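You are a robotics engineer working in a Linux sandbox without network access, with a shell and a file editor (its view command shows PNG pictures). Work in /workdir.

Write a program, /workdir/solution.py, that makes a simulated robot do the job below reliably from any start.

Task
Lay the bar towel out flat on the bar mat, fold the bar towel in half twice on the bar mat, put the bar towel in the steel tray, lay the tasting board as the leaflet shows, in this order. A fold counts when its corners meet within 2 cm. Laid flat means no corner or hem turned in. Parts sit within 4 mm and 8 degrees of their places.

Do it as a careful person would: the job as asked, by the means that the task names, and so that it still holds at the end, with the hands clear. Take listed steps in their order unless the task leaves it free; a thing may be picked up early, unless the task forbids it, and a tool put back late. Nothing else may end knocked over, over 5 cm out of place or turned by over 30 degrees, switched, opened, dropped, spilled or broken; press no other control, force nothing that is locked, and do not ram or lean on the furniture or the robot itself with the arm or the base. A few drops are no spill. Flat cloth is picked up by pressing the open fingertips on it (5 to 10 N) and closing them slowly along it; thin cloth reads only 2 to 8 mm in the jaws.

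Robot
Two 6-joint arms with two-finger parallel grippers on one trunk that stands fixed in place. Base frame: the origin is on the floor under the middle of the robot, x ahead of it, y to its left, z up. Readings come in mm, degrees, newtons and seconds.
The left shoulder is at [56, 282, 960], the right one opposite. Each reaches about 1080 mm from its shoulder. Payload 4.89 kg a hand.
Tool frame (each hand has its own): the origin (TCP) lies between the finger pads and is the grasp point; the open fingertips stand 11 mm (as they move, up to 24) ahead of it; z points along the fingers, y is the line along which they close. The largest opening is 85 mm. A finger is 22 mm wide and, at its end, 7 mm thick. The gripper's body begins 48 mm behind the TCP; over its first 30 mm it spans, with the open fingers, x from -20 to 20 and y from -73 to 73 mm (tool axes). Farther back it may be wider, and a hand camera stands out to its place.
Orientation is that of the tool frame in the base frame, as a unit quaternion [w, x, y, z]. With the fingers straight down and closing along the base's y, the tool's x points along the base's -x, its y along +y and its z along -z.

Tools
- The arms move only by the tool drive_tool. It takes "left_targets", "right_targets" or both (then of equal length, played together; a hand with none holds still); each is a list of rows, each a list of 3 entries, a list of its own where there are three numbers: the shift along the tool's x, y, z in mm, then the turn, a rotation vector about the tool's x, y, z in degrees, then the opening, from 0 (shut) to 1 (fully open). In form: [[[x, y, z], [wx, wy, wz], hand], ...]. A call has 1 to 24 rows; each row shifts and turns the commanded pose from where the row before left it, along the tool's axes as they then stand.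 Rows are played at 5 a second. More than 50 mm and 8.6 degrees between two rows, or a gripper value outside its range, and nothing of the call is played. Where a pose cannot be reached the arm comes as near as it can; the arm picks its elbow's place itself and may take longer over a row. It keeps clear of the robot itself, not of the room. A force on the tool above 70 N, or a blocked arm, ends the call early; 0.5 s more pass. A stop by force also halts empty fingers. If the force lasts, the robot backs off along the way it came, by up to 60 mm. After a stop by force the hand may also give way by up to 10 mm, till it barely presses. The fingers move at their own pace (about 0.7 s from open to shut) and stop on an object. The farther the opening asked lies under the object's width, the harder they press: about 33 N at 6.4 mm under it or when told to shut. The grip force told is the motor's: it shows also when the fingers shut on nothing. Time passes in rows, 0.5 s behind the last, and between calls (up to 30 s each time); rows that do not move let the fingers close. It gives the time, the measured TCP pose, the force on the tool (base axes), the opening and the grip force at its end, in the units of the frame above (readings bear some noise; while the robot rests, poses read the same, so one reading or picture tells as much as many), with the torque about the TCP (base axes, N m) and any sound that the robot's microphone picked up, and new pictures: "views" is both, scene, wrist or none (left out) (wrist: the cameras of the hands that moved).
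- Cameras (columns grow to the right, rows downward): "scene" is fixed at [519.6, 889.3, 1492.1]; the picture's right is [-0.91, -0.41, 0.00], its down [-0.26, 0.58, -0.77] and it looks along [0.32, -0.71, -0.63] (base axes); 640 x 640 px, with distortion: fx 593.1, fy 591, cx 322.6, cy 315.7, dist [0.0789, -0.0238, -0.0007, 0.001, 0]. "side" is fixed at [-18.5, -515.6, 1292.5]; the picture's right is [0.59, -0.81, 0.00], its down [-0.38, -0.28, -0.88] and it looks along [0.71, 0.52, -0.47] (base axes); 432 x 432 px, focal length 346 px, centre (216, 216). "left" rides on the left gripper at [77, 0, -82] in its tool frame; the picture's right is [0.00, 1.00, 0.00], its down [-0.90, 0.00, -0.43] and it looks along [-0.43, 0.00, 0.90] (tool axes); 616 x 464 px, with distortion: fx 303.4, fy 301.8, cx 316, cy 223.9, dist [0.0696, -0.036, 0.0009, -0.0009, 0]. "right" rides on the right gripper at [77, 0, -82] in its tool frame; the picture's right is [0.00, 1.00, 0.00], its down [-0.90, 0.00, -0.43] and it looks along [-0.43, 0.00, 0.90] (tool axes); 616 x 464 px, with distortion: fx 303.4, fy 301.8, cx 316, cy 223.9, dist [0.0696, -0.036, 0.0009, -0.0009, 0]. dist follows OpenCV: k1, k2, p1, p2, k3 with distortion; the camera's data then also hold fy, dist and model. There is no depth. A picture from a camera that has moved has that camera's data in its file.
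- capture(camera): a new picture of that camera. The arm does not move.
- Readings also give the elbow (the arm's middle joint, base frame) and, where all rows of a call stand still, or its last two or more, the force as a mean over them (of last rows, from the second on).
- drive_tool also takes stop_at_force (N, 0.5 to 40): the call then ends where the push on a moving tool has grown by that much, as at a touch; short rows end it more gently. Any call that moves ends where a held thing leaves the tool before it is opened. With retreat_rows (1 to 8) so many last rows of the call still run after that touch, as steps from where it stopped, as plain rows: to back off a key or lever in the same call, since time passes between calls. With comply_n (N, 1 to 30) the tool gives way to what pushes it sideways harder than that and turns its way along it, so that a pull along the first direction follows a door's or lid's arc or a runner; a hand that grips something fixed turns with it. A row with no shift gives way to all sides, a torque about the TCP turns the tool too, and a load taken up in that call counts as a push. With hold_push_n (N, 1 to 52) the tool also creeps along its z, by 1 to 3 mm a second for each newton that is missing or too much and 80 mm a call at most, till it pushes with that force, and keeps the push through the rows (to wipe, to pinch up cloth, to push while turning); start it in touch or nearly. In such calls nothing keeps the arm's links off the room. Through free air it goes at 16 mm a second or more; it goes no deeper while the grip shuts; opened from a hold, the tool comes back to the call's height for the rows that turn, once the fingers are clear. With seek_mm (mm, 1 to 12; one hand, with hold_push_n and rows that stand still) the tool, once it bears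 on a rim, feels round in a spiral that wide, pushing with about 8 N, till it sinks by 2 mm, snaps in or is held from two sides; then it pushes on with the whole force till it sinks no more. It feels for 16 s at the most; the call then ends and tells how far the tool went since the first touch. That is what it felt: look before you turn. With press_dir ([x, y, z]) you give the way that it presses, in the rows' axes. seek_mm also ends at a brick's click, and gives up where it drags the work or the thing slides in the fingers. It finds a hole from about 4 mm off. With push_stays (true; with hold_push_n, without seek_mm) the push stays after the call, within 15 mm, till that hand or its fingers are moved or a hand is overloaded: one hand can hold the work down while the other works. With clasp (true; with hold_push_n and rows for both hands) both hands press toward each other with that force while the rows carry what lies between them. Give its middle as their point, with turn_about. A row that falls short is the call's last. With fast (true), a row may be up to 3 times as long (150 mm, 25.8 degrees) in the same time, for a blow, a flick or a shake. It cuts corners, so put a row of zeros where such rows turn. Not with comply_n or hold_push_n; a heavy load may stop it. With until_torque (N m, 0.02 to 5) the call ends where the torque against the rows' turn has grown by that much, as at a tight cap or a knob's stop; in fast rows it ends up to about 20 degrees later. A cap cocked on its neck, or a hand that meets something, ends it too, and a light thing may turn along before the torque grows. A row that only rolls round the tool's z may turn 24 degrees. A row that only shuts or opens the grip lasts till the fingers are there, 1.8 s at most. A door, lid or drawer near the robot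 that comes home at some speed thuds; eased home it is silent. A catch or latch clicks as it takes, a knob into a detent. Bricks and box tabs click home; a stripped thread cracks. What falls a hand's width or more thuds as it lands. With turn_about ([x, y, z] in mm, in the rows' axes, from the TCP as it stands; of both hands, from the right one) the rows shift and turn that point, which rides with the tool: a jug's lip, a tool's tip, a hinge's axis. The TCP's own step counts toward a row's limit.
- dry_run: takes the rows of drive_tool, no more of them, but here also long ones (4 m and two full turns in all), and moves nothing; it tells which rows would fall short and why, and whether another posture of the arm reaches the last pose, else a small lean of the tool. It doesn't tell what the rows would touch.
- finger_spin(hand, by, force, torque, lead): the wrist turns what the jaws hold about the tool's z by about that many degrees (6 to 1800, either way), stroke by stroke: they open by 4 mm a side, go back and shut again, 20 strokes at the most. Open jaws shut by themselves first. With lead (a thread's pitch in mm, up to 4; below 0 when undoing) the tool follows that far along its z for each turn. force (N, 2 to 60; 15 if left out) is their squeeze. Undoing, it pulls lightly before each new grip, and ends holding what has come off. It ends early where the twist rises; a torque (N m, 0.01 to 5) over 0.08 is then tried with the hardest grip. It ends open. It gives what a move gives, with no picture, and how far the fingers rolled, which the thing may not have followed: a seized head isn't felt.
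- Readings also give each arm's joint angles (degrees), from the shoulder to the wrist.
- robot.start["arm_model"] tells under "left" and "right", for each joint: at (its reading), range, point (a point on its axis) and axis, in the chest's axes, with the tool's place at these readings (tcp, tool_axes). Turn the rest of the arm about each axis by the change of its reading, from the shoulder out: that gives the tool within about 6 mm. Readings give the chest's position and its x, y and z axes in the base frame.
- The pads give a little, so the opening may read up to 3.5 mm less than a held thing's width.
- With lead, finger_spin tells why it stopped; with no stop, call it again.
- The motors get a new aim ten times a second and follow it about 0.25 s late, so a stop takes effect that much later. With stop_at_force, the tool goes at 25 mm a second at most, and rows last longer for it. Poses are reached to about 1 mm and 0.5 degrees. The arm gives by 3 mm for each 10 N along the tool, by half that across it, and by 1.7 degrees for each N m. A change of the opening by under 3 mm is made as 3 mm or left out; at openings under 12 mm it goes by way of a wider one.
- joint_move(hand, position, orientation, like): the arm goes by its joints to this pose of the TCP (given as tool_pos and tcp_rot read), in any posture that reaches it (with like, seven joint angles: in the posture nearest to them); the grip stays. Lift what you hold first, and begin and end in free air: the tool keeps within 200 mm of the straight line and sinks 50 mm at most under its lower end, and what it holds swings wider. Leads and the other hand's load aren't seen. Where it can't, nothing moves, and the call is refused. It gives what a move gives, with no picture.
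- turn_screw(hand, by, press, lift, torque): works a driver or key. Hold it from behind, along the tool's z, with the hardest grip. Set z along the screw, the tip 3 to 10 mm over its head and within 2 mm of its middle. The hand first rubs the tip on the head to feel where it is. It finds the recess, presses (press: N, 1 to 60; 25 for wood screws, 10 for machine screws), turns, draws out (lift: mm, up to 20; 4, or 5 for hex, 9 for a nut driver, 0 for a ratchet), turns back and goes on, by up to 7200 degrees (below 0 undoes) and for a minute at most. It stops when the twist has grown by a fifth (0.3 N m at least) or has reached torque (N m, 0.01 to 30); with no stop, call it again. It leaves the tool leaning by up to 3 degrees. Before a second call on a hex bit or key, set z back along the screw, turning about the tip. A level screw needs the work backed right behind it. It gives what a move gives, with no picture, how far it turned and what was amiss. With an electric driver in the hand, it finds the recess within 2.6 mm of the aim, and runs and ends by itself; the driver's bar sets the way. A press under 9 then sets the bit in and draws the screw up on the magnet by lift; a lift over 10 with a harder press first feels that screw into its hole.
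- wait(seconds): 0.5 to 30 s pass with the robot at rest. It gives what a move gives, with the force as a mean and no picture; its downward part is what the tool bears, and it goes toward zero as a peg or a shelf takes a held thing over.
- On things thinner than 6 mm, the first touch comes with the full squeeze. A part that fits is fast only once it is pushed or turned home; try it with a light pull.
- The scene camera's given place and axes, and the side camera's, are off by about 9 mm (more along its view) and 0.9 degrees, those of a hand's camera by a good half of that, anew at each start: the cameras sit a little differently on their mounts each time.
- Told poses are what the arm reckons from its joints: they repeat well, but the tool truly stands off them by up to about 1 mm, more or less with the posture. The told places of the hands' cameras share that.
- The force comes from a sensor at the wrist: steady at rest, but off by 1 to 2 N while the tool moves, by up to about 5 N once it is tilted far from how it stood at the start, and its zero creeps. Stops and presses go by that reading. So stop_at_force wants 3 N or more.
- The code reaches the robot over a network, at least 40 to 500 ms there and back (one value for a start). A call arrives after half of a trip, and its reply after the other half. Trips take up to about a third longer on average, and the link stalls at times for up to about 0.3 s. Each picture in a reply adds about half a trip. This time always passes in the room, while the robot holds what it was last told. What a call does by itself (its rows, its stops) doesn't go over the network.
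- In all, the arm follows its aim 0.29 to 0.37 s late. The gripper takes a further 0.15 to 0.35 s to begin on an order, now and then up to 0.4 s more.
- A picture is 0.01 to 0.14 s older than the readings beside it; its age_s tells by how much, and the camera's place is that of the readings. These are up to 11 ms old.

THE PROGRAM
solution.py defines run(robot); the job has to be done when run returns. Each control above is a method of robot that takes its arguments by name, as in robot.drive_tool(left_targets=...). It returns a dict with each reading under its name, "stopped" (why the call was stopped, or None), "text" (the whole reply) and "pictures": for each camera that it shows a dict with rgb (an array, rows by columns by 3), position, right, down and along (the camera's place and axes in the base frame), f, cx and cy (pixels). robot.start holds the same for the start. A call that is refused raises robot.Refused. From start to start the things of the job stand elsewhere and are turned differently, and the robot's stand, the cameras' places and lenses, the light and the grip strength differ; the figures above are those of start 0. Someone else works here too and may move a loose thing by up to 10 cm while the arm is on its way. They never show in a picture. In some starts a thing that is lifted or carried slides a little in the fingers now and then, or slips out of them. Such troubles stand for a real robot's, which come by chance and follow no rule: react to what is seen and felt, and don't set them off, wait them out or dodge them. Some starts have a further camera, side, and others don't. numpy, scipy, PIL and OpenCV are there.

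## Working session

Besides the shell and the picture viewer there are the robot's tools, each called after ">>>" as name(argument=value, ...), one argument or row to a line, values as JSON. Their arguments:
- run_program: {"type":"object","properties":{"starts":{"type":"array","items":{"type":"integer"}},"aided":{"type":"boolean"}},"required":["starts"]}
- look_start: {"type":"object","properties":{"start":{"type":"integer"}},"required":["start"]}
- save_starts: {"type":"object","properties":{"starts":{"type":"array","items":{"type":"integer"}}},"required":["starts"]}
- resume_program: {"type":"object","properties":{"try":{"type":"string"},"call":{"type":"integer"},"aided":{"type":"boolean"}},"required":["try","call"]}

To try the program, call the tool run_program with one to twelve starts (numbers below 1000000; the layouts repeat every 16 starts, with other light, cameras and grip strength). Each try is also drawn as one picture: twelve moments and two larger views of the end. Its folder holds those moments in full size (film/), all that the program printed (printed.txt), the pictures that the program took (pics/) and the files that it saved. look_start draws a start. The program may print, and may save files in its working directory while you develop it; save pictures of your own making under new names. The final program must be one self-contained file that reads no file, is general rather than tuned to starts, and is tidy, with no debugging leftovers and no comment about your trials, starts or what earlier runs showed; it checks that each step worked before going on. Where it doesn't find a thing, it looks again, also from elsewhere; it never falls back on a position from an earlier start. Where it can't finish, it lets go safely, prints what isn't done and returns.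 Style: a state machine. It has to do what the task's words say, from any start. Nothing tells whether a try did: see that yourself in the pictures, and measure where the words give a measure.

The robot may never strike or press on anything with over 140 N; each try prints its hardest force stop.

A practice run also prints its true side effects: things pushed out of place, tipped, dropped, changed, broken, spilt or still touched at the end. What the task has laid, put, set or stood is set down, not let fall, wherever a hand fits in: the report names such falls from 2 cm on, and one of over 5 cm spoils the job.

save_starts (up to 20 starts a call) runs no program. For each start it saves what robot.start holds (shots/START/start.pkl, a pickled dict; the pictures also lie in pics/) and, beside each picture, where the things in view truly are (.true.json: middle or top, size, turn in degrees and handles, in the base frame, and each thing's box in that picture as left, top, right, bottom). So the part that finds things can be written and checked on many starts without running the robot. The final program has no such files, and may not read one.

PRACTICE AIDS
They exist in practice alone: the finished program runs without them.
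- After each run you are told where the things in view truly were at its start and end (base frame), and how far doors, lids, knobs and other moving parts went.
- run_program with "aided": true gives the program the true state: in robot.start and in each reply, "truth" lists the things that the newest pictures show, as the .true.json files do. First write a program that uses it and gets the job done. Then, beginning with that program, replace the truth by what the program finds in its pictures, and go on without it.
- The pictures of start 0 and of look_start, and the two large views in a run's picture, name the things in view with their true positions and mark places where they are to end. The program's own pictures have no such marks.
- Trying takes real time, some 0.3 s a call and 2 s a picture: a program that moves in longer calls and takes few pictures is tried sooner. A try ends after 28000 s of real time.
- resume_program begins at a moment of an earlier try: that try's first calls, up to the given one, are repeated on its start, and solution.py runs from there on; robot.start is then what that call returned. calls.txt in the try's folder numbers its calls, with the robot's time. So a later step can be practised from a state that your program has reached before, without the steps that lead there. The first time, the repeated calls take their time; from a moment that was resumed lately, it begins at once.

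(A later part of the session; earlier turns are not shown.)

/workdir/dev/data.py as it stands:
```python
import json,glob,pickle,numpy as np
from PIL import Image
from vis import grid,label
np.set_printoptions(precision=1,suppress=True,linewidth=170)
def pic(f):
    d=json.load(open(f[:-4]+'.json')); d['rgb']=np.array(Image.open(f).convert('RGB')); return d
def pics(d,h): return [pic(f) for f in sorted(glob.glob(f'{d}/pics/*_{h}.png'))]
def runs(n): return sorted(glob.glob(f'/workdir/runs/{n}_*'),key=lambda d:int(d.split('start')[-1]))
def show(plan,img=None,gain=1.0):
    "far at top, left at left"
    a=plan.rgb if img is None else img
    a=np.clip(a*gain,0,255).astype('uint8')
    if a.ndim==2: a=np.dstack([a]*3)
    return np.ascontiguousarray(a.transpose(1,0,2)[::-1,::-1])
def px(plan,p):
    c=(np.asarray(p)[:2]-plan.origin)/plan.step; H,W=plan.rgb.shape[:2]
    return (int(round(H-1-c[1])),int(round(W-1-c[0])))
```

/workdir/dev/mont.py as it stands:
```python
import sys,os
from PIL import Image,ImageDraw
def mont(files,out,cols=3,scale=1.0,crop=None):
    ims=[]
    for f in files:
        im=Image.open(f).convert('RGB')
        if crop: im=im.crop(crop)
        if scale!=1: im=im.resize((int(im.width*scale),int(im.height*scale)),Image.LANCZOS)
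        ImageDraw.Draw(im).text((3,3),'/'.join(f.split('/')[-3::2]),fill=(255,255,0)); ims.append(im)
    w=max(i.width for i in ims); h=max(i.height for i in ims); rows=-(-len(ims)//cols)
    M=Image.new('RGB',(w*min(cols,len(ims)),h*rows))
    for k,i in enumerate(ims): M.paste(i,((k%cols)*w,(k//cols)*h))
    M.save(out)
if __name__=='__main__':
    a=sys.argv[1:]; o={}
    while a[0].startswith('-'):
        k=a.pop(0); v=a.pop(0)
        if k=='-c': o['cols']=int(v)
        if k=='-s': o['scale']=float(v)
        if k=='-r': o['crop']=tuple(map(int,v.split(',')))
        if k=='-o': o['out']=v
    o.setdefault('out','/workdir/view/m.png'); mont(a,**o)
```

>>> run_program(
  starts=[182,183,189,190,173,185,186,187,191,179,180,181],
  aided=true,
)

```text
start 182: the program ran to its end; ended at 340 s after 137 calls; force stops 0; side effects: none; picture: runs/074_start182/film.png
truly, at the start (base frame, mm): bar towel middle [945.0, -341.0, 761.0], its own corners [[885.0, -362.0, 741.0], [950.0, -431.0, 759.0], [985.0, -422.0, 744.0], [872.0, -274.0, 741.0]], 20% lying open; bar mat top [800.0, -10.0, 744.0], turned -90.0 degrees; towel tray top [725.0, -375.0, 744.0], turned -90.0 degrees; yellow taster glass middle [934.0, 344.0, 776.0], turned -85.0 degrees; yellow name block middle [861.0, 363.0, 756.0], turned -108.0 degrees; red taster glass middle [905.0, 523.0, 776.0], turned -56.0 degrees; red name block middle [848.0, 233.0, 756.0], turned -87.0 degrees; black taster glass middle [923.0, 246.0, 776.0], turned -122.0 degrees; black name block middle [822.0, 529.0, 756.0], turned -113.0 degrees; blue taster glass middle [883.0, 443.0, 776.0], turned -100.0 degrees; blue name block middle [808.0, 378.0, 756.0], turned -90.0 degrees; tasting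 board middle [705.0, 370.0, 755.0], turned -90.0 degrees; steel tray middle [725.0, -375.0, 751.0], turned -90.0 degrees
truly, at the end (base frame, mm): bar towel middle [945.0, -341.0, 761.0], its own corners [[885.0, -362.0, 741.0], [950.0, -431.0, 759.0], [985.0, -422.0, 744.0], [872.0, -274.0, 741.0]], 20% lying open; bar mat top [800.0, -10.0, 744.0], turned -90.0 degrees; towel tray top [725.0, -375.0, 744.0], turned -90.0 degrees; yellow taster glass middle [725.0, 469.0, 786.0], turned -16.0 degrees; yellow name block middle [671.0, 468.0, 778.0], turned -90.0 degrees; red taster glass middle [724.0, 402.0, 786.0], turned -16.0 degrees; red name block middle [669.0, 403.0, 778.0], turned -90.0 degrees; black taster glass middle [723.0, 335.0, 786.0], turned -56.0 degrees; black name block middle [822.0, 529.0, 756.0], turned -113.0 degrees; blue taster glass middle [723.0, 271.0, 786.0], turned -30.0 degrees; blue name block middle [669.0, 271.0, 778.0], turned -90.0 degrees; tasting board middle [706.0, 369.0, 755.0], turned -90.0 degrees; steel tray middle [725.0, -375.0, 751.0], turned -90.0 degrees
0 s: find the bar mat
38 s: find the tasting board and read the leaflet
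49 s: seat the taster glasses
177 s: seat the name blocks

start 183: the program ran to its end; ended at 462 s after 203 calls; force stops 0; side effects: none; picture: runs/074_start183/film.png
truly, at the start (base frame, mm): bar towel middle [945.0, -341.0, 761.0], its own corners [[885.0, -362.0, 741.0], [950.0, -431.0, 759.0], [985.0, -422.0, 744.0], [872.0, -274.0, 741.0]], 20% lying open; bar mat top [800.0, -10.0, 744.0], turned -90.0 degrees; towel tray top [725.0, -375.0, 744.0], turned -90.0 degrees; yellow taster glass middle [915.0, 321.0, 776.0], turned -89.0 degrees; yellow name block middle [801.0, 424.0, 756.0], turned -74.0 degrees; red taster glass middle [868.0, 527.0, 776.0], turned -96.0 degrees; red name block middle [838.0, 231.0, 756.0], turned -115.0 degrees; black taster glass middle [898.0, 225.0, 776.0], turned -99.0 degrees; black name block middle [796.0, 486.0, 756.0], turned -89.0 degrees; blue taster glass middle [878.0, 392.0, 776.0], turned -120.0 degrees; blue name block middle [837.0, 306.0, 756.0], turned -76.0 degrees; tasting board middle [705.0, 370.0, 755.0], turned -90.0 degrees; steel tray middle [725.0, -375.0, 751.0], turned -90.0 degrees
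truly, at the end (base frame, mm): bar towel middle [945.0, -341.0, 761.0], its own corners [[885.0, -362.0, 741.0], [950.0, -431.0, 759.0], [985.0, -422.0, 744.0], [872.0, -274.0, 741.0]], 20% lying open; bar mat top [800.0, -10.0, 744.0], turned -90.0 degrees; towel tray top [725.0, -375.0, 744.0], turned -90.0 degrees; yellow taster glass middle [724.0, 470.0, 786.0], turned -4.0 degrees; yellow name block middle [802.0, 423.0, 756.0], turned -74.0 degrees; red taster glass middle [724.0, 403.0, 786.0], turned -26.0 degrees; red name block middle [669.0, 403.0, 778.0], turned -90.0 degrees; black taster glass middle [724.0, 337.0, 786.0], turned -29.0 degrees; black name block middle [797.0, 486.0, 756.0], turned -89.0 degrees; blue taster glass middle [724.0, 272.0, 786.0], turned -50.0 degrees; blue name block middle [669.0, 271.0, 778.0], turned -90.0 degrees; tasting board middle [705.0, 370.0, 755.0], turned -90.0 degrees; steel tray middle [725.0, -375.0, 751.0], turned -90.0 degrees
0 s: find the bar mat
40 s: find the tasting board and read the leaflet
52 s: seat the taster glasses
179 s: seat the name blocks

start 189: the program ran to its end; ended at 313 s after 122 calls; force stops 0; side effects: none; picture: runs/074_start189/film.png
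truly, at the start (base frame, mm): bar towel middle [945.0, -341.0, 761.0], its own corners [[885.0, -362.0, 741.0], [950.0, -431.0, 759.0], [985.0, -422.0, 744.0], [872.0, -274.0, 741.0]], 20% lying open; bar mat top [800.0, -10.0, 744.0], turned -90.0 degrees; towel tray top [725.0, -375.0, 744.0], turned -90.0 degrees; yellow taster glass middle [900.0, 335.0, 776.0], turned -126.0 degrees; yellow name block middle [820.0, 411.0, 756.0], turned -96.0 degrees; red taster glass middle [930.0, 533.0, 776.0], turned -77.0 degrees; red name block middle [791.0, 242.0, 756.0], turned -110.0 degrees; black taster glass middle [901.0, 232.0, 776.0], turned -109.0 degrees; black name block middle [945.0, 445.0, 756.0], turned -102.0 degrees; blue taster glass middle [892.0, 411.0, 776.0], turned -95.0 degrees; blue name block middle [806.0, 337.0, 756.0], turned -87.0 degrees; tasting board middle [705.0, 370.0, 755.0], turned -90.0 degrees; steel tray middle [725.0, -375.0, 751.0], turned -90.0 degrees
truly, at the end (base frame, mm): bar towel middle [945.0, -341.0, 761.0], its own corners [[885.0, -362.0, 741.0], [950.0, -431.0, 759.0], [985.0, -422.0, 744.0], [872.0, -274.0, 741.0]], 20% lying open; bar mat top [800.0, -10.0, 744.0], turned -90.0 degrees; towel tray top [725.0, -375.0, 744.0], turned -90.0 degrees; yellow taster glass middle [723.0, 470.0, 786.0], turned -10.0 degrees; yellow name block middle [669.0, 470.0, 778.0], turned -91.0 degrees; red taster glass middle [724.0, 404.0, 786.0], turned -6.0 degrees; red name block middle [670.0, 403.0, 778.0], turned -90.0 degrees; black taster glass middle [723.0, 337.0, 786.0], turned -35.0 degrees; black name block middle [669.0, 337.0, 778.0], turned -90.0 degrees; blue taster glass middle [723.0, 272.0, 786.0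], turned -25.0 degrees; blue name block middle [669.0, 271.0, 778.0], turned -90.0 degrees; tasting board middle [705.0, 370.0, 755.0], turned -90.0 degrees; steel tray middle [725.0, -375.0, 751.0], turned -90.0 degrees
0 s: find the bar mat
42 s: find the tasting board and read the leaflet
54 s: seat the taster glasses
184 s: seat the name blocks

start 190: the program ran to its end; ended at 487 s after 182 calls; force stops 0; side effects: none; picture: runs/074_start190/film.png
truly, at the start (base frame, mm): bar towel middle [945.0, -341.0, 761.0], its own corners [[885.0, -362.0, 741.0], [950.0, -431.0, 759.0], [985.0, -422.0, 744.0], [872.0, -274.0, 741.0]], 20% lying open; bar mat top [800.0, -10.0, 744.0], turned -90.0 degrees; towel tray top [725.0, -375.0, 744.0], turned -90.0 degrees; yellow taster glass middle [914.0, 320.0, 776.0], turned -91.0 degrees; yellow name block middle [810.0, 396.0, 756.0], turned -79.0 degrees; red taster glass middle [912.0, 545.0, 776.0], turned -81.0 degrees; red name block middle [857.0, 290.0, 756.0], turned -104.0 degrees; black taster glass middle [921.0, 257.0, 776.0], turned -91.0 degrees; black name block middle [795.0, 516.0, 756.0], turned -79.0 degrees; blue taster glass middle [911.0, 400.0, 776.0], turned -94.0 degrees; blue name block middle [808.0, 289.0, 756.0], turned -110.0 degrees; tasting board middle [705.0, 370.0, 755.0], turned -90.0 degrees; steel tray middle [725.0, -375.0, 751.0], turned -90.0 degrees
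truly, at the end (base frame, mm): bar towel middle [945.0, -341.0, 761.0], its own corners [[885.0, -362.0, 741.0], [950.0, -431.0, 759.0], [985.0, -422.0, 744.0], [872.0, -274.0, 741.0]], 20% lying open; bar mat top [800.0, -10.0, 744.0], turned -90.0 degrees; towel tray top [725.0, -375.0, 744.0], turned -90.0 degrees; yellow taster glass middle [724.0, 469.0, 786.0], turned 25.0 degrees; yellow name block middle [669.0, 468.0, 778.0], turned -90.0 degrees; red taster glass middle [723.0, 404.0, 786.0], turned -10.0 degrees; red name block middle [670.0, 403.0, 778.0], turned -90.0 degrees; black taster glass middle [723.0, 337.0, 786.0], turned -20.0 degrees; black name block middle [669.0, 336.0, 778.0], turned -90.0 degrees; blue taster glass middle [723.0, 272.0, 786.0], turned -7.0 degrees; blue name block middle [669.0, 271.0, 778.0], turned -90.0 degrees; tasting board middle [705.0, 370.0, 755.0], turned -90.0 degrees; steel tray middle [725.0, -375.0, 751.0], turned -90.0 degrees
0 s: find the bar mat
40 s: find the tasting board and read the leaflet
51 s: seat the taster glasses
361 s: seat the name blocks

start 173: the program ran to its end; ended at 472 s after 176 calls; force stops 0; side effects: none; picture: runs/074_start173/film.png
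truly, at the start (base frame, mm): bar towel middle [945.0, -341.0, 761.0], its own corners [[885.0, -362.0, 741.0], [950.0, -431.0, 759.0], [985.0, -422.0, 744.0], [872.0, -274.0, 741.0]], 20% lying open; bar mat top [800.0, -10.0, 744.0], turned -90.0 degrees; towel tray top [725.0, -375.0, 744.0], turned -90.0 degrees; yellow taster glass middle [900.0, 335.0, 776.0], turned -126.0 degrees; yellow name block middle [820.0, 411.0, 756.0], turned -96.0 degrees; red taster glass middle [930.0, 533.0, 776.0], turned -77.0 degrees; red name block middle [791.0, 242.0, 756.0], turned -110.0 degrees; black taster glass middle [901.0, 232.0, 776.0], turned -109.0 degrees; black name block middle [945.0, 445.0, 756.0], turned -102.0 degrees; blue taster glass middle [892.0, 411.0, 776.0], turned -95.0 degrees; blue name block middle [806.0, 337.0, 756.0], turned -87.0 degrees; steel tray middle [725.0, -375.0, 751.0], turned -90.0 degrees; tasting board middle [705.0, 370.0, 755.0], turned -90.0 degrees
truly, at the end (base frame, mm): bar towel middle [945.0, -341.0, 761.0], its own corners [[885.0, -362.0, 741.0], [950.0, -431.0, 759.0], [985.0, -422.0, 744.0], [872.0, -274.0, 741.0]], 20% lying open; bar mat top [800.0, -10.0, 744.0], turned -90.0 degrees; towel tray top [725.0, -375.0, 744.0], turned -90.0 degrees; yellow taster glass middle [724.0, 470.0, 786.0], turned -11.0 degrees; yellow name block middle [669.0, 470.0, 778.0], turned -90.0 degrees; red taster glass middle [724.0, 404.0, 786.0], turned -7.0 degrees; red name block middle [670.0, 403.0, 778.0], turned -90.0 degrees; black taster glass middle [724.0, 338.0, 786.0], turned -39.0 degrees; black name block middle [670.0, 338.0, 778.0], turned -90.0 degrees; blue taster glass middle [724.0, 272.0, 786.0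], turned -25.0 degrees; blue name block middle [669.0, 271.0, 778.0], turned -90.0 degrees; tasting board middle [705.0, 370.0, 755.0], turned -90.0 degrees; steel tray middle [725.0, -375.0, 751.0], turned -90.0 degrees
0 s: find the bar mat
42 s: find the tasting board and read the leaflet
54 s: seat the taster glasses
185 s: seat the name blocks

start 185: the program ran to its end; ended at 519 s after 179 calls; force stops 0; side effects: none; picture: runs/074_start185/film.png
truly, at the start (base frame, mm): bar towel middle [945.0, -341.0, 761.0], its own corners [[885.0, -362.0, 741.0], [950.0, -431.0, 759.0], [985.0, -422.0, 744.0], [872.0, -274.0, 741.0]], 20% lying open; bar mat top [800.0, -10.0, 744.0], turned -90.0 degrees; towel tray top [725.0, -375.0, 744.0], turned -90.0 degrees; yellow taster glass middle [965.0, 345.0, 776.0], turned -90.0 degrees; yellow name block middle [889.0, 340.0, 756.0], turned -70.0 degrees; red taster glass middle [944.0, 523.0, 776.0], turned -81.0 degrees; red name block middle [803.0, 252.0, 756.0], turned -75.0 degrees; black taster glass middle [879.0, 237.0, 776.0], turned -52.0 degrees; black name block middle [890.0, 406.0, 756.0], turned -126.0 degrees; blue taster glass middle [970.0, 414.0, 776.0], turned -100.0 degrees; blue name block middle [818.0, 314.0, 756.0], turned -124.0 degrees; steel tray middle [725.0, -375.0, 751.0], turned -90.0 degrees
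truly, at the end (base frame, mm): bar towel middle [945.0, -341.0, 761.0], its own corners [[885.0, -362.0, 741.0], [950.0, -431.0, 759.0], [985.0, -422.0, 744.0], [872.0, -274.0, 741.0]], 20% lying open; bar mat top [800.0, -10.0, 744.0], turned -90.0 degrees; towel tray top [725.0, -375.0, 744.0], turned -90.0 degrees; yellow taster glass middle [723.0, 470.0, 786.0], turned -5.0 degrees; yellow name block middle [670.0, 469.0, 778.0], turned -90.0 degrees; red taster glass middle [723.0, 404.0, 786.0], turned -10.0 degrees; red name block middle [668.0, 403.0, 778.0], turned -90.0 degrees; black taster glass middle [723.0, 338.0, 786.0], turned 3.0 degrees; black name block middle [668.0, 336.0, 778.0], turned -90.0 degrees; blue taster glass middle [723.0, 272.0, 786.0], turned -31.0 degrees; blue name block middle [669.0, 271.0, 778.0], turned -90.0 degrees; tasting board middle [705.0, 370.0, 755.0], turned -90.0 degrees; steel tray middle [725.0, -375.0, 751.0], turned -90.0 degrees
0 s: find the bar mat
46 s: find the tasting board and read the leaflet
59 s: seat the taster glasses
374 s: seat the name blocks

start 186: the program ran to its end; ended at 802 s after 229 calls; force stops 0; side effects: none; picture: runs/074_start186/film.png
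truly, at the start (base frame, mm): bar towel middle [945.0, -341.0, 761.0], its own corners [[885.0, -362.0, 741.0], [950.0, -431.0, 759.0], [985.0, -422.0, 744.0], [872.0, -274.0, 741.0]], 20% lying open; bar mat top [800.0, -10.0, 744.0], turned -90.0 degrees; towel tray top [725.0, -375.0, 744.0], turned -90.0 degrees; yellow taster glass middle [900.0, 346.0, 776.0], turned -101.0 degrees; yellow name block middle [801.0, 421.0, 756.0], turned -84.0 degrees; red taster glass middle [908.0, 506.0, 776.0], turned -63.0 degrees; red name block middle [789.0, 228.0, 756.0], turned -92.0 degrees; black taster glass middle [902.0, 275.0, 776.0], turned -85.0 degrees; black name block middle [835.0, 509.0, 756.0], turned -66.0 degrees; blue taster glass middle [881.0, 413.0, 776.0], turned -88.0 degrees; blue name block middle [801.0, 350.0, 756.0], turned -64.0 degrees; steel tray middle [725.0, -375.0, 751.0], turned -90.0 degrees
truly, at the end (base frame, mm): bar towel middle [945.0, -341.0, 761.0], its own corners [[885.0, -362.0, 741.0], [950.0, -431.0, 759.0], [985.0, -422.0, 744.0], [872.0, -274.0, 741.0]], 20% lying open; bar mat top [800.0, -10.0, 744.0], turned -90.0 degrees; towel tray top [725.0, -375.0, 744.0], turned -90.0 degrees; yellow taster glass middle [724.0, 469.0, 786.0], turned 14.0 degrees; yellow name block middle [669.0, 470.0, 778.0], turned -90.0 degrees; red taster glass middle [723.0, 404.0, 786.0], turned 7.0 degrees; red name block middle [669.0, 403.0, 778.0], turned -90.0 degrees; black taster glass middle [723.0, 338.0, 786.0], turned -15.0 degrees; black name block middle [753.0, 431.0, 768.0], turned -48.0 degrees; blue taster glass middle [723.0, 272.0, 786.0], turned -22.0 degrees; blue name block middle [669.0, 271.0, 778.0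], turned -90.0 degrees; tasting board middle [705.0, 370.0, 755.0], turned -90.0 degrees; steel tray middle [725.0, -375.0, 751.0], turned -90.0 degrees
0 s: find the bar mat
42 s: find the tasting board and read the leaflet
54 s: seat the taster glasses
191 s: seat the name blocks

start 187: the program ran to its end; ended at 704 s after 239 calls; force stops 0; side effects: none; picture: runs/074_start187/film.png
truly, at the start (base frame, mm): bar towel middle [945.0, -341.0, 761.0], its own corners [[885.0, -362.0, 741.0], [950.0, -431.0, 759.0], [985.0, -422.0, 744.0], [872.0, -274.0, 741.0]], 20% lying open; bar mat top [800.0, -10.0, 744.0], turned -90.0 degrees; towel tray top [725.0, -375.0, 744.0], turned -90.0 degrees; yellow taster glass middle [890.0, 323.0, 776.0], turned -86.0 degrees; yellow name block middle [952.0, 323.0, 756.0], turned -68.0 degrees; red taster glass middle [838.0, 567.0, 776.0], turned -100.0 degrees; red name block middle [809.0, 259.0, 756.0], turned -129.0 degrees; black taster glass middle [875.0, 251.0, 776.0], turned -87.0 degrees; black name block middle [826.0, 446.0, 756.0], turned -64.0 degrees; blue taster glass middle [918.0, 409.0, 776.0], turned -62.0 degrees; blue name block middle [930.0, 240.0, 756.0], turned -91.0 degrees; steel tray middle [725.0, -375.0, 751.0], turned -90.0 degrees; tasting board middle [705.0, 370.0, 755.0], turned -90.0 degrees
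truly, at the end (base frame, mm): bar towel middle [945.0, -341.0, 761.0], its own corners [[885.0, -362.0, 741.0], [950.0, -431.0, 759.0], [985.0, -422.0, 744.0], [872.0, -274.0, 741.0]], 20% lying open; bar mat top [800.0, -10.0, 744.0], turned -90.0 degrees; towel tray top [725.0, -375.0, 744.0], turned -90.0 degrees; yellow taster glass middle [724.0, 470.0, 786.0], turned -64.0 degrees; yellow name block middle [669.0, 470.0, 778.0], turned -90.0 degrees; red taster glass middle [724.0, 404.0, 786.0], turned -30.0 degrees; red name block middle [668.0, 404.0, 778.0], turned -90.0 degrees; black taster glass middle [723.0, 337.0, 786.0], turned -17.0 degrees; black name block middle [814.0, 393.0, 762.0], turned 39.0 degrees; blue taster glass middle [723.0, 272.0, 786.0], turned 8.0 degrees; blue name block middle [669.0, 272.0, 778.0], turned -90.0 degrees; tasting board middle [705.0, 370.0, 755.0], turned -90.0 degrees; steel tray middle [725.0, -375.0, 751.0], turned -90.0 degrees
0 s: find the bar mat
37 s: find the tasting board and read the leaflet
48 s: seat the taster glasses
165 s: seat the name blocks

start 191: the program ran to its end; ended at 377 s after 163 calls; force stops 0; side effects: none; picture: runs/074_start191/film.png
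truly, at the start (base frame, mm): bar towel middle [945.0, -341.0, 761.0], its own corners [[885.0, -362.0, 741.0], [950.0, -431.0, 759.0], [985.0, -422.0, 744.0], [872.0, -274.0, 741.0]], 20% lying open; bar mat top [800.0, -10.0, 744.0], turned -90.0 degrees; towel tray top [725.0, -375.0, 744.0], turned -90.0 degrees; yellow taster glass middle [975.0, 332.0, 776.0], turned -84.0 degrees; yellow name block middle [953.0, 400.0, 756.0], turned -77.0 degrees; red taster glass middle [845.0, 563.0, 776.0], turned -105.0 degrees; red name block middle [809.0, 262.0, 756.0], turned -86.0 degrees; black taster glass middle [932.0, 251.0, 776.0], turned -113.0 degrees; black name block middle [798.0, 485.0, 756.0], turned -99.0 degrees; blue taster glass middle [881.0, 442.0, 776.0], turned -103.0 degrees; blue name block middle [873.0, 365.0, 756.0], turned -89.0 degrees; steel tray middle [725.0, -375.0, 751.0], turned -90.0 degrees
truly, at the end (base frame, mm): bar towel middle [945.0, -341.0, 761.0], its own corners [[885.0, -362.0, 741.0], [950.0, -431.0, 759.0], [985.0, -422.0, 744.0], [872.0, -274.0, 741.0]], 20% lying open; bar mat top [800.0, -10.0, 744.0], turned -90.0 degrees; towel tray top [725.0, -375.0, 744.0], turned -90.0 degrees; yellow taster glass middle [723.0, 470.0, 786.0], turned -14.0 degrees; yellow name block middle [669.0, 469.0, 778.0], turned -90.0 degrees; red taster glass middle [723.0, 404.0, 786.0], turned -35.0 degrees; red name block middle [670.0, 403.0, 778.0], turned -90.0 degrees; black taster glass middle [722.0, 338.0, 786.0], turned -44.0 degrees; black name block middle [668.0, 337.0, 778.0], turned -90.0 degrees; blue taster glass middle [722.0, 272.0, 786.0], turned -33.0 degrees; blue name block middle [669.0, 271.0, 778.0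], turned -90.0 degrees; tasting board middle [705.0, 370.0, 755.0], turned -90.0 degrees; steel tray middle [725.0, -375.0, 751.0], turned -90.0 degrees
0 s: find the bar mat
38 s: find the tasting board and read the leaflet
49 s: seat the taster glasses
183 s: seat the name blocks

start 179: the program ran to its end; ended at 444 s after 168 calls; force stops 0; side effects: none; picture: runs/074_start179/film.png
truly, at the start (base frame, mm): bar towel middle [945.0, -341.0, 761.0], its own corners [[885.0, -362.0, 741.0], [950.0, -431.0, 759.0], [985.0, -422.0, 744.0], [872.0, -274.0, 741.0]], 20% lying open; bar mat top [800.0, -10.0, 744.0], turned -90.0 degrees; towel tray top [725.0, -375.0, 744.0], turned -90.0 degrees; yellow taster glass middle [871.0, 341.0, 776.0], turned -93.0 degrees; yellow name block middle [929.0, 344.0, 756.0], turned -120.0 degrees; red taster glass middle [891.0, 544.0, 776.0], turned -57.0 degrees; red name block middle [821.0, 230.0, 756.0], turned -93.0 degrees; black taster glass middle [873.0, 248.0, 776.0], turned -84.0 degrees; black name block middle [822.0, 449.0, 756.0], turned -70.0 degrees; blue taster glass middle [908.0, 436.0, 776.0], turned -66.0 degrees; blue name block middle [804.0, 319.0, 756.0], turned -119.0 degrees; steel tray middle [725.0, -375.0, 751.0], turned -90.0 degrees; tasting board middle [705.0, 370.0, 755.0], turned -90.0 degrees
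truly, at the end (base frame, mm): bar towel middle [945.0, -341.0, 761.0], its own corners [[885.0, -362.0, 741.0], [950.0, -431.0, 759.0], [985.0, -422.0, 744.0], [872.0, -274.0, 741.0]], 20% lying open; bar mat top [800.0, -10.0, 744.0], turned -90.0 degrees; towel tray top [725.0, -375.0, 744.0], turned -90.0 degrees; yellow taster glass middle [723.0, 469.0, 786.0], turned -29.0 degrees; yellow name block middle [669.0, 468.0, 778.0], turned -90.0 degrees; red taster glass middle [723.0, 403.0, 786.0], turned 53.0 degrees; red name block middle [669.0, 402.0, 778.0], turned -90.0 degrees; black taster glass middle [723.0, 337.0, 786.0], turned -14.0 degrees; black name block middle [669.0, 336.0, 778.0], turned -90.0 degrees; blue taster glass middle [722.0, 272.0, 786.0], turned 5.0 degrees; blue name block middle [669.0, 271.0, 778.0], turned -90.0 degrees; tasting board middle [705.0, 370.0, 755.0], turned -90.0 degrees; steel tray middle [725.0, -375.0, 751.0], turned -90.0 degrees; leaflet middle [1081.0, 288.0, 873.0], turned -90.0 degrees
0 s: find the bar mat
40 s: find the tasting board and read the leaflet
52 s: seat the taster glasses
311 s: seat the name blocks

start 180: the program ran to its end; ended at 249 s after 94 calls; force stops 0; side effects: none; picture: runs/074_start180/film.png
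truly, at the start (base frame, mm): bar towel middle [945.0, -341.0, 761.0], its own corners [[885.0, -362.0, 741.0], [950.0, -431.0, 759.0], [985.0, -422.0, 744.0], [872.0, -274.0, 741.0]], 20% lying open; bar mat top [800.0, -10.0, 744.0], turned -90.0 degrees; towel tray top [725.0, -375.0, 744.0], turned -90.0 degrees; yellow taster glass middle [920.0, 331.0, 776.0], turned -107.0 degrees; yellow name block middle [828.0, 399.0, 756.0], turned -109.0 degrees; red taster glass middle [842.0, 567.0, 776.0], turned -74.0 degrees; red name block middle [860.0, 258.0, 756.0], turned -106.0 degrees; black taster glass middle [928.0, 248.0, 776.0], turned -95.0 degrees; black name block middle [842.0, 496.0, 756.0], turned -120.0 degrees; blue taster glass middle [892.0, 417.0, 776.0], turned -96.0 degrees; blue name block middle [795.0, 243.0, 756.0], turned -109.0 degrees; tasting board middle [705.0, 370.0, 755.0], turned -90.0 degrees; steel tray middle [725.0, -375.0, 751.0], turned -90.0 degrees
truly, at the end (base frame, mm): bar towel middle [945.0, -341.0, 761.0], its own corners [[885.0, -362.0, 741.0], [950.0, -431.0, 759.0], [985.0, -422.0, 744.0], [872.0, -274.0, 741.0]], 20% lying open; bar mat top [800.0, -10.0, 744.0], turned -90.0 degrees; towel tray top [725.0, -375.0, 744.0], turned -90.0 degrees; yellow taster glass middle [724.0, 470.0, 786.0], turned -7.0 degrees; yellow name block middle [828.0, 399.0, 756.0], turned -109.0 degrees; red taster glass middle [709.0, 501.0, 1.0], turned 27.0 degrees; red name block middle [860.0, 258.0, 756.0], turned -106.0 degrees; black taster glass middle [724.0, 338.0, 786.0], turned -25.0 degrees; black name block middle [842.0, 496.0, 756.0], turned -120.0 degrees; blue taster glass middle [724.0, 272.0, 786.0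], turned -26.0 degrees; blue name block middle [795.0, 243.0, 756.0], turned -109.0 degrees; tasting board middle [705.0, 370.0, 755.0], turned -90.0 degrees; steel tray middle [725.0, -375.0, 751.0], turned -90.0 degrees; leaflet middle [1080.0, 300.0, 873.0], turned -87.0 degrees
0 s: find the bar mat
37 s: find the tasting board and read the leaflet
49 s: seat the taster glasses

start 181: the program ran to its end; ended at 431 s after 161 calls; force stops 0; side effects: none; picture: runs/074_start181/film.png
truly, at the start (base frame, mm): bar towel middle [945.0, -341.0, 761.0], its own corners [[885.0, -362.0, 741.0], [950.0, -431.0, 759.0], [985.0, -422.0, 744.0], [872.0, -274.0, 741.0]], 20% lying open; bar mat top [800.0, -10.0, 744.0], turned -90.0 degrees; towel tray top [725.0, -375.0, 744.0], turned -90.0 degrees; yellow taster glass middle [938.0, 353.0, 776.0], turned -81.0 degrees; yellow name block middle [875.0, 358.0, 756.0], turned -107.0 degrees; red taster glass middle [959.0, 512.0, 776.0], turned -91.0 degrees; red name block middle [800.0, 259.0, 756.0], turned -108.0 degrees; black taster glass middle [905.0, 234.0, 776.0], turned -62.0 degrees; black name block middle [796.0, 512.0, 756.0], turned -62.0 degrees; blue taster glass middle [920.0, 436.0, 776.0], turned -113.0 degrees; blue name block middle [805.0, 371.0, 756.0], turned -108.0 degrees; tasting board middle [705.0, 370.0, 755.0], turned -90.0 degrees; steel tray middle [725.0, -375.0, 751.0], turned -90.0 degrees
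truly, at the end (base frame, mm): bar towel middle [945.0, -341.0, 761.0], its own corners [[885.0, -362.0, 741.0], [950.0, -431.0, 759.0], [985.0, -422.0, 744.0], [872.0, -274.0, 741.0]], 20% lying open; bar mat top [800.0, -10.0, 744.0], turned -90.0 degrees; towel tray top [725.0, -375.0, 744.0], turned -90.0 degrees; yellow taster glass middle [724.0, 469.0, 786.0], turned -86.0 degrees; yellow name block middle [669.0, 469.0, 778.0], turned -90.0 degrees; red taster glass middle [724.0, 403.0, 786.0], turned -35.0 degrees; red name block middle [669.0, 403.0, 778.0], turned -90.0 degrees; black taster glass middle [723.0, 338.0, 786.0], turned 8.0 degrees; black name block middle [669.0, 337.0, 778.0], turned -90.0 degrees; blue taster glass middle [723.0, 272.0, 786.0], turned -44.0 degrees; blue name block middle [670.0, 271.0, 778.0], turned -90.0 degrees; tasting board middle [705.0, 370.0, 755.0], turned -90.0 degrees; steel tray middle [725.0, -375.0, 751.0], turned -90.0 degrees
0 s: find the bar mat
42 s: find the tasting board and read the leaflet
55 s: seat the taster glasses
296 s: seat the name blocks
```

```bash
cd /workdir; python3 dev/bsum.py 074 182 183 180 186 187
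```

```text
180 b105 
   yelG f77 c71 h[-1.0,1.4,0.0]85 b95 d0.1  ([724, 470, 786], -7, 0) 
   redG f83 c71 DROPPED 0.4 ([784, 670, 75], -46, 160) b105 
   blaG f88 c82 h[-0.8,1.2,0.0]77 b97 d0.3  ([724, 338, 786], -25, 0) 
   bluG f84 c74 h[-0.9,1.2,0.0]84 b94 d-0.1  ([724, 272, 786], -26, 0) 
   TROUBLE the red taster glass was not found 
   END 249.3 358.6493344306946
182 b88 
   yelG f78 c72 h[0.0,-0.8,0.0]83 b66 d0.2  ([724, 470, 786], -15, 0) 
   redG f82 c77 h[-0.6,-0.6,0.0]85 b66 d-0.3  ([724, 403, 786], -16, 0) 
   blaG f75 c76 h[-1.9,0.1,0.0]60 b70 d4.7 s4.6 h[-1.4,0.4,0.0]60 b72 d-0.7  ([723, 336, 786], -56, 0) 
   bluG f73 c75 h[-1.4,-0.4,0.0]84 b63 d-0.5  ([723, 272, 786], -30, 0) b72 yelg63 45 redg66 40 blag61 40 blug69 48 
   yelB f64/31/49/30 c82 h[-0.8,0.9,0.0]94 b78 d7.3 s-0.5  ([671, 468, 778], -90, 0) 
   redB f92 c95 h[0.1,1.3,0.0]91 b81 d-0.5  ([669, 403, 778], -90, 0) 
   bluB f89 c95 h[0.0,0.8,0.0]82 b60 d7.5 s-0.2  ([669, 271, 778], -90, 0) 
   blaB f32/28/28/21 c50 b87 
   TROUBLE the black name block was not found 
   END 339.9 460.9924762248993
183 b105 
   yelG f75 c73 h[2.0,0.2,0.0]84 b102 d0.3  ([724, 470, 786], -4, 0) 
   redG f79 c5 b105 
   blaG f82 c78 h[0.9,0.2,0.0]83 b99 d-0.2  ([724, 337, 786], -29, 0) 
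   bluG f81 c73 h[1.1,0.0,0.0]85 b96 d0.2  ([724, 272, 786], -50, 0) 
   redG f81 c73 h[1.5,-0.7,0.0]81 b101 d0.1  ([724, 403, 786], -26, 0) b104 yelg74 49 redg70 42 blag82 54 blug72 47 
   redB f96 c95 h[0.2,-0.4,0.0]87 b103 d7.3 s-0.4  ([669, 403, 778], -90, 0) 
   bluB f92 c96 h[0.4,0.0,0.0]94 b102 d7.3 s-0.5  ([669, 271, 778], -90, 0) 
   yelB f94 c96 NOREACH b105 
   blaB f84 c82 NOREACH b105 
   yelB f95 c96 NOREACH b106 
   blaB f85 c80 NOREACH b105 
   yelB f94 c96 NOREACH b106 
   blaB f84 c83 NOREACH b106 
   yelB f94 c96 NOREACH b105 
   blaB f85 c81 NOREACH b106 
   yelB f93 c96 NOREACH b105 
   blaB f84 c82 NOREACH b106 
   yelB f93 c96 NOREACH b106 
   blaB f85 c81 NOREACH b105 
   yelB f94 c96 NOREACH b106 
   blaB f85 c82 NOREACH b105 
   TROUBLE the yellow name block could not be seated 
   END 462.1 606.3207643032074
186 b103 
   yelG f81 c74 h[1.9,-0.9,0.0]87 b96 d4.8 s4.7 h[2.1,-0.9,0.0]86 b99 d-0.1  ([724, 469, 786], 14, 0) 
   redG f83 c76 h[0.9,-0.2,0.0]84 b96 d0.1  ([723, 404, 786], 7, 0) 
   blaG f88 c87 h[1.8,-0.2,0.0]82 b98 d0.1  ([723, 338, 786], -15, 0) 
   bluG f77 c75 h[1.4,-0.6,0.0]89 b94 d0.0  ([723, 272, 786], -22, 0) b103 yelg75 47 redg69 43 blag84 49 blug71 41 
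   yelB f95 c96 h[1.2,-0.6,0.0]93 b103 d7.6 s-0.4  ([669, 470, 778], -90, 0) 
   redB f91 c93 h[0.5,-0.6,0.0]90 b97 d7.0 s-0.4  ([669, 403, 778], -90, 0) 
   blaB f85 c80 DROPPED 0.52 ([753, 431, 768], -49, 90) b101 
   bluB f80 c96 h[-2.0,0.0,8.0]96 b93 PUT b100 
   bluB f c95 h[0.2,-0.8,0.0]94 b97 d-0.5  ([669, 271, 778], -90, 0) 
   blaB f51/49/61/58 b102 
   blaB f51/48/62/60 b102 
   blaB f48/47/62/62 b103 
   blaB f51/50/59/61 b101 
   blaB f51/43/60/61 b103 
   blaB f51/48/62/60 b103 
   TROUBLE the black name block could not be seated 
   END 801.7 1178.680829524994
187 b105 
   yelG f75 c76 h[-0.1,1.8,0.0]79 b98 d-0.1  ([724, 470, 786], -64, 0) 
   redG f78 c73 h[0.1,1.4,0.0]81 b97 d-0.1  ([724, 404, 786], -30, 0) 
   blaG f82 c81 h[-0.5,1.1,0.0]72 b99 d-0.1  ([724, 337, 786], -17, 0) 
   bluG f83 c74 h[-0.2,1.5,0.0]84 b92 d0.2  ([723, 272, 786], 8, 0) b103 yelg75 47 redg68 42 blag83 58 blug73 54 
   yelB f88 c96 h[0.6,0.8,0.0]95 b100 d7.3 s-0.3  ([669, 470, 778], -90, 0) 
   redB f92 c92 h[-0.2,0.7,0.0]91 b97 d7.3 s-0.4  ([668, 403, 778], -90, 0) 
   blaB f93 c87 DROPPED 0.48 ([825, 403, 762], -57, 90) b105 
   bluB f92 c96 h[0.6,0.6,0.0]95 b98 d8.0 s0.2  ([669, 272, 778], -90, 0) 
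   blaB f53/62/60/74 c60 c60 b105 
   blaB f53/63/63/78 c59 c57 b104 
   blaB f52/63/62/87 c57 c56 b105 
   blaB f52/63/61/84 c58 b105 
   blaB f52/64/63/90 c57 b104 
   blaB f51/64/62/90 c59 c60 b105 
   TROUBLE the black name block could not be seated 
   END 704.2 1051.0950362682343
```

```bash
cd /workdir && grep -n "found name block\|close\|TAKE" runs/074_start182/log.txt | tail -60; ls runs/074_start182/pics | tail -40
```

```text
92:218s #91 close red [849. 233. 740.   3.] 95 o 85.0 0.0
100:244s #102 found name block black 0 [941. 200. 740. -88.] 37 o 85.0 0.0
101:244s #102 found name block black 0 [721. 341. 754. -49.] 31 o 85.0 0.0
102:244s #102 found name block black 90 [969. 184. 740.  -4.] 43 o 85.0 0.0
103:244s #102 found name block black 90 [709. 341. 773.  90.] 23 o 85.0 0.0
104:244s #102 found name block blue 0 [809. 379. 740.   0.] 89 o 85.0 0.0
105:244s #102 TAKE blue name block o 85.0 0.0
106:247s #103 close blue [809. 379. 740.   0.] 95 o 85.0 0.0
116:275s #115 found name block black 0 [939. 199. 740. -89.] 36 o 85.0 0.0
117:275s #115 found name block black 0 [715. 348. 772. -52.] 27 o 85.0 0.0
118:275s #115 found name block black 90 [970. 183. 740.  -3.] 44 o 85.0 0.0
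119:275s #115 found name block black 90 [726. 331. 766.  74.] 26 o 85.0 0.0
120:280s #117 found name block black 0 [793. 198. 740. -89.] 39 o 85.0 0.0
121:280s #117 found name block black 0 [707. 370. 762.   0.] 0 o 85.0 0.0
122:280s #117 found name block black 90 [793. 189. 740. -90.] 44 o 85.0 0.0
123:280s #117 found name block black 90 [707. 370. 762.   0.] 0 o 85.0 0.0
124:286s #119 found name block black 0 [733. 319. 740. -52.] 42 o 85.0 0.0
125:286s #119 found name block black 0 [723. 338. 762. -69.] 39 o 85.0 0.0
126:286s #119 found name block black 90 [743. 314. 740. -56.] 54 o 85.0 0.0
127:286s #119 found name block black 90 [733. 329. 759. -60.] 42 o 85.0 0.0
128:292s #121 found name block black 0 [638. 200. 740. -89.] 43 o 85.0 0.0
129:292s #121 found name block black 0 [721. 335. 757.   8.] 42 o 85.0 0.0
130:292s #121 found name block black 90 [638. 190. 740. -90.] 51 o 85.0 0.0
131:292s #121 found name block black 90 [722. 332. 773.  41.] 35 o 85.0 0.0
132:298s #123 found name block black 0 [642. 182. 740. -90.] 32 o 85.0 0.0
133:298s #123 found name block black 0 [656. 246. 755. -58.] 28 o 85.0 0.0
134:298s #123 found name block black 90 [638. 178. 740.   1.] 28 o 85.0 0.0
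135:298s #123 found name block black 90 [658. 231. 775.   1.] 21 o 85.0 0.0
136:298s #123 TAKE black name block o 85.0 0.0
137:302s #124 close black [633. 185. 744.   1.] 50 o 85.0 0.0
140:309s #127 found name block black 0 [698. 183. 740.   5.] 22 o 85.0 0.0
141:309s #127 found name block black 0 [718. 344. 761. -32.] 30 o 85.0 0.0
142:309s #127 found name block black 90 [713. 189. 740. -90.] 37 o 85.0 0.0
143:309s #127 found name block black 90 [699. 284. 770.  49.] 23 o 85.0 0.0
144:309s #127 found name block black 55 [959. 188. 751. 173.] 50 o 85.0 0.0
145:309s #127 found name block black 55 [720. 341. 758. 137.] 26 o 85.0 0.0
146:316s #129 found name block black 0 [792. 198. 740. -87.] 39 o 85.0 0.0
147:316s #129 found name block black 0 [706. 370. 762.   0.] 0 o 85.0 0.0
148:316s #129 found name block black 90 [792. 189. 740. -90.] 43 o 85.0 0.0
149:316s #129 found name block black 90 [706. 370. 762.   0.] 0 o 85.0 0.0
150:316s #129 found name block black 55 [977. 181. 737. 179.] 40 o 85.0 0.0
151:316s #129 found name block black 55 [706. 370. 762.   0.] 0 o 85.0 0.0
152:321s #131 found name block black 0 [733. 318. 740. -51.] 42 o 85.0 0.0
153:321s #131 found name block black 0 [723. 339. 763. -69.] 40 o 85.0 0.0
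154:321s #131 found name block black 90 [739. 311. 740. -50.] 53 o 85.0 0.0
155:321s #131 found name block black 90 [733. 329. 764.  52.] 50 o 85.0 0.0
156:321s #131 found name block black 55 [749. 306. 735. 129.] 52 o 85.0 0.0
157:321s #131 found name block black 55 [727. 330. 759. 122.] 47 o 85.0 0.0
158:328s #133 found name block black 0 [622. 184. 740.   0.] 44 o 85.0 0.0
159:328s #133 found name block black 0 [720. 335. 758.   8.] 42 o 85.0 0.0
160:328s #133 found name block black 90 [632. 184. 740.   0.] 51 o 85.0 0.0
161:328s #133 found name block black 90 [724. 331. 772.  42.] 36 o 85.0 0.0
162:328s #133 found name block black 55 [724. 334. 749. 156.] 46 o 85.0 0.0
163:328s #133 found name block black 55 [724. 334. 749. 156.] 45 o 85.0 0.0
164:335s #135 found name block black 0 [643. 182. 740. -90.] 31 o 85.0 0.0
165:335s #135 found name block black 0 [655. 246. 756. -61.] 26 o 85.0 0.0
166:335s #135 found name block black 90 [643. 184. 740. -89.] 40 o 85.0 0.0
167:335s #135 found name block black 90 [653. 230. 775. -13.] 27 o 85.0 0.0
168:335s #135 found name block black 55 [971. 151. 734. 191.] 44 o 85.0 0.0
169:335s #135 found name block black 55 [723. 335. 749. 241.] 30 o 85.0 0.0
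147_left.json
147_left.png
149_left.json
149_left.png
150_left.json
150_left.png
151_left.json
151_left.png
152_left.json
152_left.png
153_left.json
153_left.png
154_left.json
154_left.png
156_left.json
156_left.png
157_left.json
157_left.png
158_left.json
158_left.png
159_left.json
159_left.png
160_left.json
160_left.png
161_left.json
161_left.png
163_left.json
163_left.png
164_left.json
164_left.png
165_left.json
165_left.png
166_left.json
166_left.png
167_left.json
167_left.png
168_left.json
168_left.png
170_left.json
170_left.png
```

```bash
cd /workdir && ls runs/074_start182/pics/*.png | tail -26 | tr '\n' ' '; python3 dev/mont.py -c 3 -s 0.9 $(ls runs/074_start182/pics/*_left.png | tail -23 | head -6); cat dev/t_tilt.py; cat dev/bdata.py
```

```text
runs/074_start182/pics/131_left.png runs/074_start182/pics/132_left.png runs/074_start182/pics/137_left.png runs/074_start182/pics/144_left.png runs/074_start182/pics/145_left.png runs/074_start182/pics/146_left.png runs/074_start182/pics/147_left.png runs/074_start182/pics/149_left.png runs/074_start182/pics/150_left.png runs/074_start182/pics/151_left.png runs/074_start182/pics/152_left.png runs/074_start182/pics/153_left.png runs/074_start182/pics/154_left.png runs/074_start182/pics/156_left.png runs/074_start182/pics/157_left.png runs/074_start182/pics/158_left.png runs/074_start182/pics/159_left.png runs/074_start182/pics/160_left.png runs/074_start182/pics/161_left.png runs/074_start182/pics/163_left.png runs/074_start182/pics/164_left.png runs/074_start182/pics/165_left.png runs/074_start182/pics/166_left.png runs/074_start182/pics/167_left.png runs/074_start182/pics/168_left.png runs/074_start182/pics/170_left.png import sys,time; sys.path.insert(0,'/workdir/dev')
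import main
from main import *; from data import *
main.note=lambda *a: print('   ',*a)
class A: pass
def setup(d):
    mat,mounts,bal=pickle.load(open(d+'/cal.pkl','rb')); w=Laying(A(),mat); w.order=COLOURS; w.board=Box(vec(705,370),0,BOARD_SIZE,740)
    P=[(f,json.load(open(f[:-4]+'.json'))) for f in sorted(glob.glob(d+'/pics/*_left.png'))]
    return w,P,lambda f: View(pic(f),mounts['left'],bal['left'])
if __name__=='__main__':
  for d,kind,c,lo,hi in (('072_start182',GLASSES,'blue',93,103),('072_start183',GLASSES,'red',50,75),('072_start182',GLASSES,'black',24,30)):
    d='/workdir/runs/'+d; w,P,V=setup(d)
    P=[(f,p) for f,p in P if lo<=int(f[-12:-9])<=hi]
    idx=[i for i,(f,p) in enumerate(P[:-1]) if abs(p['position'][1]-300)<12 and abs(P[i+1][1]['position'][1]-470)<12]
    for i in idx[:1]:
        t=time.time(); print(d,c,P[i][0][-12:]); p=w.find_part([V(P[i][0]),V(P[i+1][0])],kind,c,(0,90,55,180)); print(p.tilt,p.place,p.score,time.time()-t)
import sys,os,pickle,glob
sys.path.insert(0,'/workdir/dev')
from main import *
from data import *
def load009(s):
    d=f'/workdir/runs/009_start{s}'
    L,R=pics(d,'left'),pics(d,'right')
    f=d+'/cal.pkl'
    if not os.path.exists(f):
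        P=[('left',p) for p in L[1:6]]+[('right',p) for p in R[1:6]]
        mounts,mat,mis=calibrate(P,Box(vec(800,-10),0,vec(370,430),744),True)
        bal={h:colour_balance(View(p,mounts[h]),mat) for h,p in (('left',L[5]),('right',R[5]))}
        pickle.dump((mat,mounts,bal),open(f,'wb')); print(s,mat,mis)
    mat,mounts,bal=pickle.load(open(f,'rb'))
    T={}
    for t in pickle.load(open(d+'/truth.pkl','rb')):
        for o in t: T[o['name']]=o
    return [View(p,mounts['left'],bal['left']) for p in L],mat,T
import re,ast
def tip_of(p):
    A=np.array([p['right'],p['down'],p['along']]); C=np.array([[0,1,0],[-0.9,0,-0.43],[-0.43,0,0.9]]); C/=np.linalg.norm(C,axis=1)[:,None]
    R=A.T@C; return vec(p['position'])+R@vec(-77,0,82+24),R
def events(run):
    out=[]
    for d in runs(run):
        mat,mo,bal=pickle.load(open(d+'/cal.pkl','rb'))
        P=[(f,json.load(open(f[:-4]+'.json'))) for f in sorted(glob.glob(d+'/pics/*_left.png'))]
        tips=np.array([tip_of(p)[0] for _,p in P])
        for l in open(d+'/log.txt'):
            if l.startswith('TAKE'): name=' '.join(l.split()[1:4])
            m=re.match(r'\s+(hover|rim|put) (\(.*\)) tip (.*)',l)
            if m:
                tip=vec(ast.literal_eval(m[3])); k=np.linalg.norm(tips-tip,axis=1).argmin()
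                if length(tips[k]-tip)<3: out.append(dict(start=int(d.split('start')[-1]),name=name,what=m[1],true=ast.literal_eval(m[2]),tip=tip,axes=tip_of(P[k][1])[1],f=P[k][0],k=k,mo=mo['left'],bal=bal['left'],table=mat.z-4,d=d))
    return out
def view_of(e,k=0):
    f=sorted(glob.glob(e['d']+'/pics/*_left.png'))[e['k']+k]
    return View(pic(f),e['mo'],e['bal'])
def overlay(v,items,Z=2,gain=1.3):
    im=cv2.resize(np.clip(v.rgb*gain,0,255).astype('uint8'),None,fx=Z,fy=Z,interpolation=cv2.INTER_CUBIC)
    for edges,o,A,col in items:
        P=o+edges[:,0]@A.T; s=v.position-P
        sh=((edges[:,2]@A.T*s).sum(1)>0)&((edges[:,3]@A.T*s).sum(1)<=0)
        for p in (v.project(P[sh])+.5)*Z-.5: cv2.circle(im,tuple(p.round().astype(int)),1,col,-1)
    return im
def views_run(run,s):
    d=f'/workdir/runs/{run}_start{s}'; mat,mo,bal=pickle.load(open(d+'/cal.pkl','rb'))
    return [View(pic(f),mo['left'],bal['left']) for f in sorted(glob.glob(d+'/pics/*_left.png'))],mat
```

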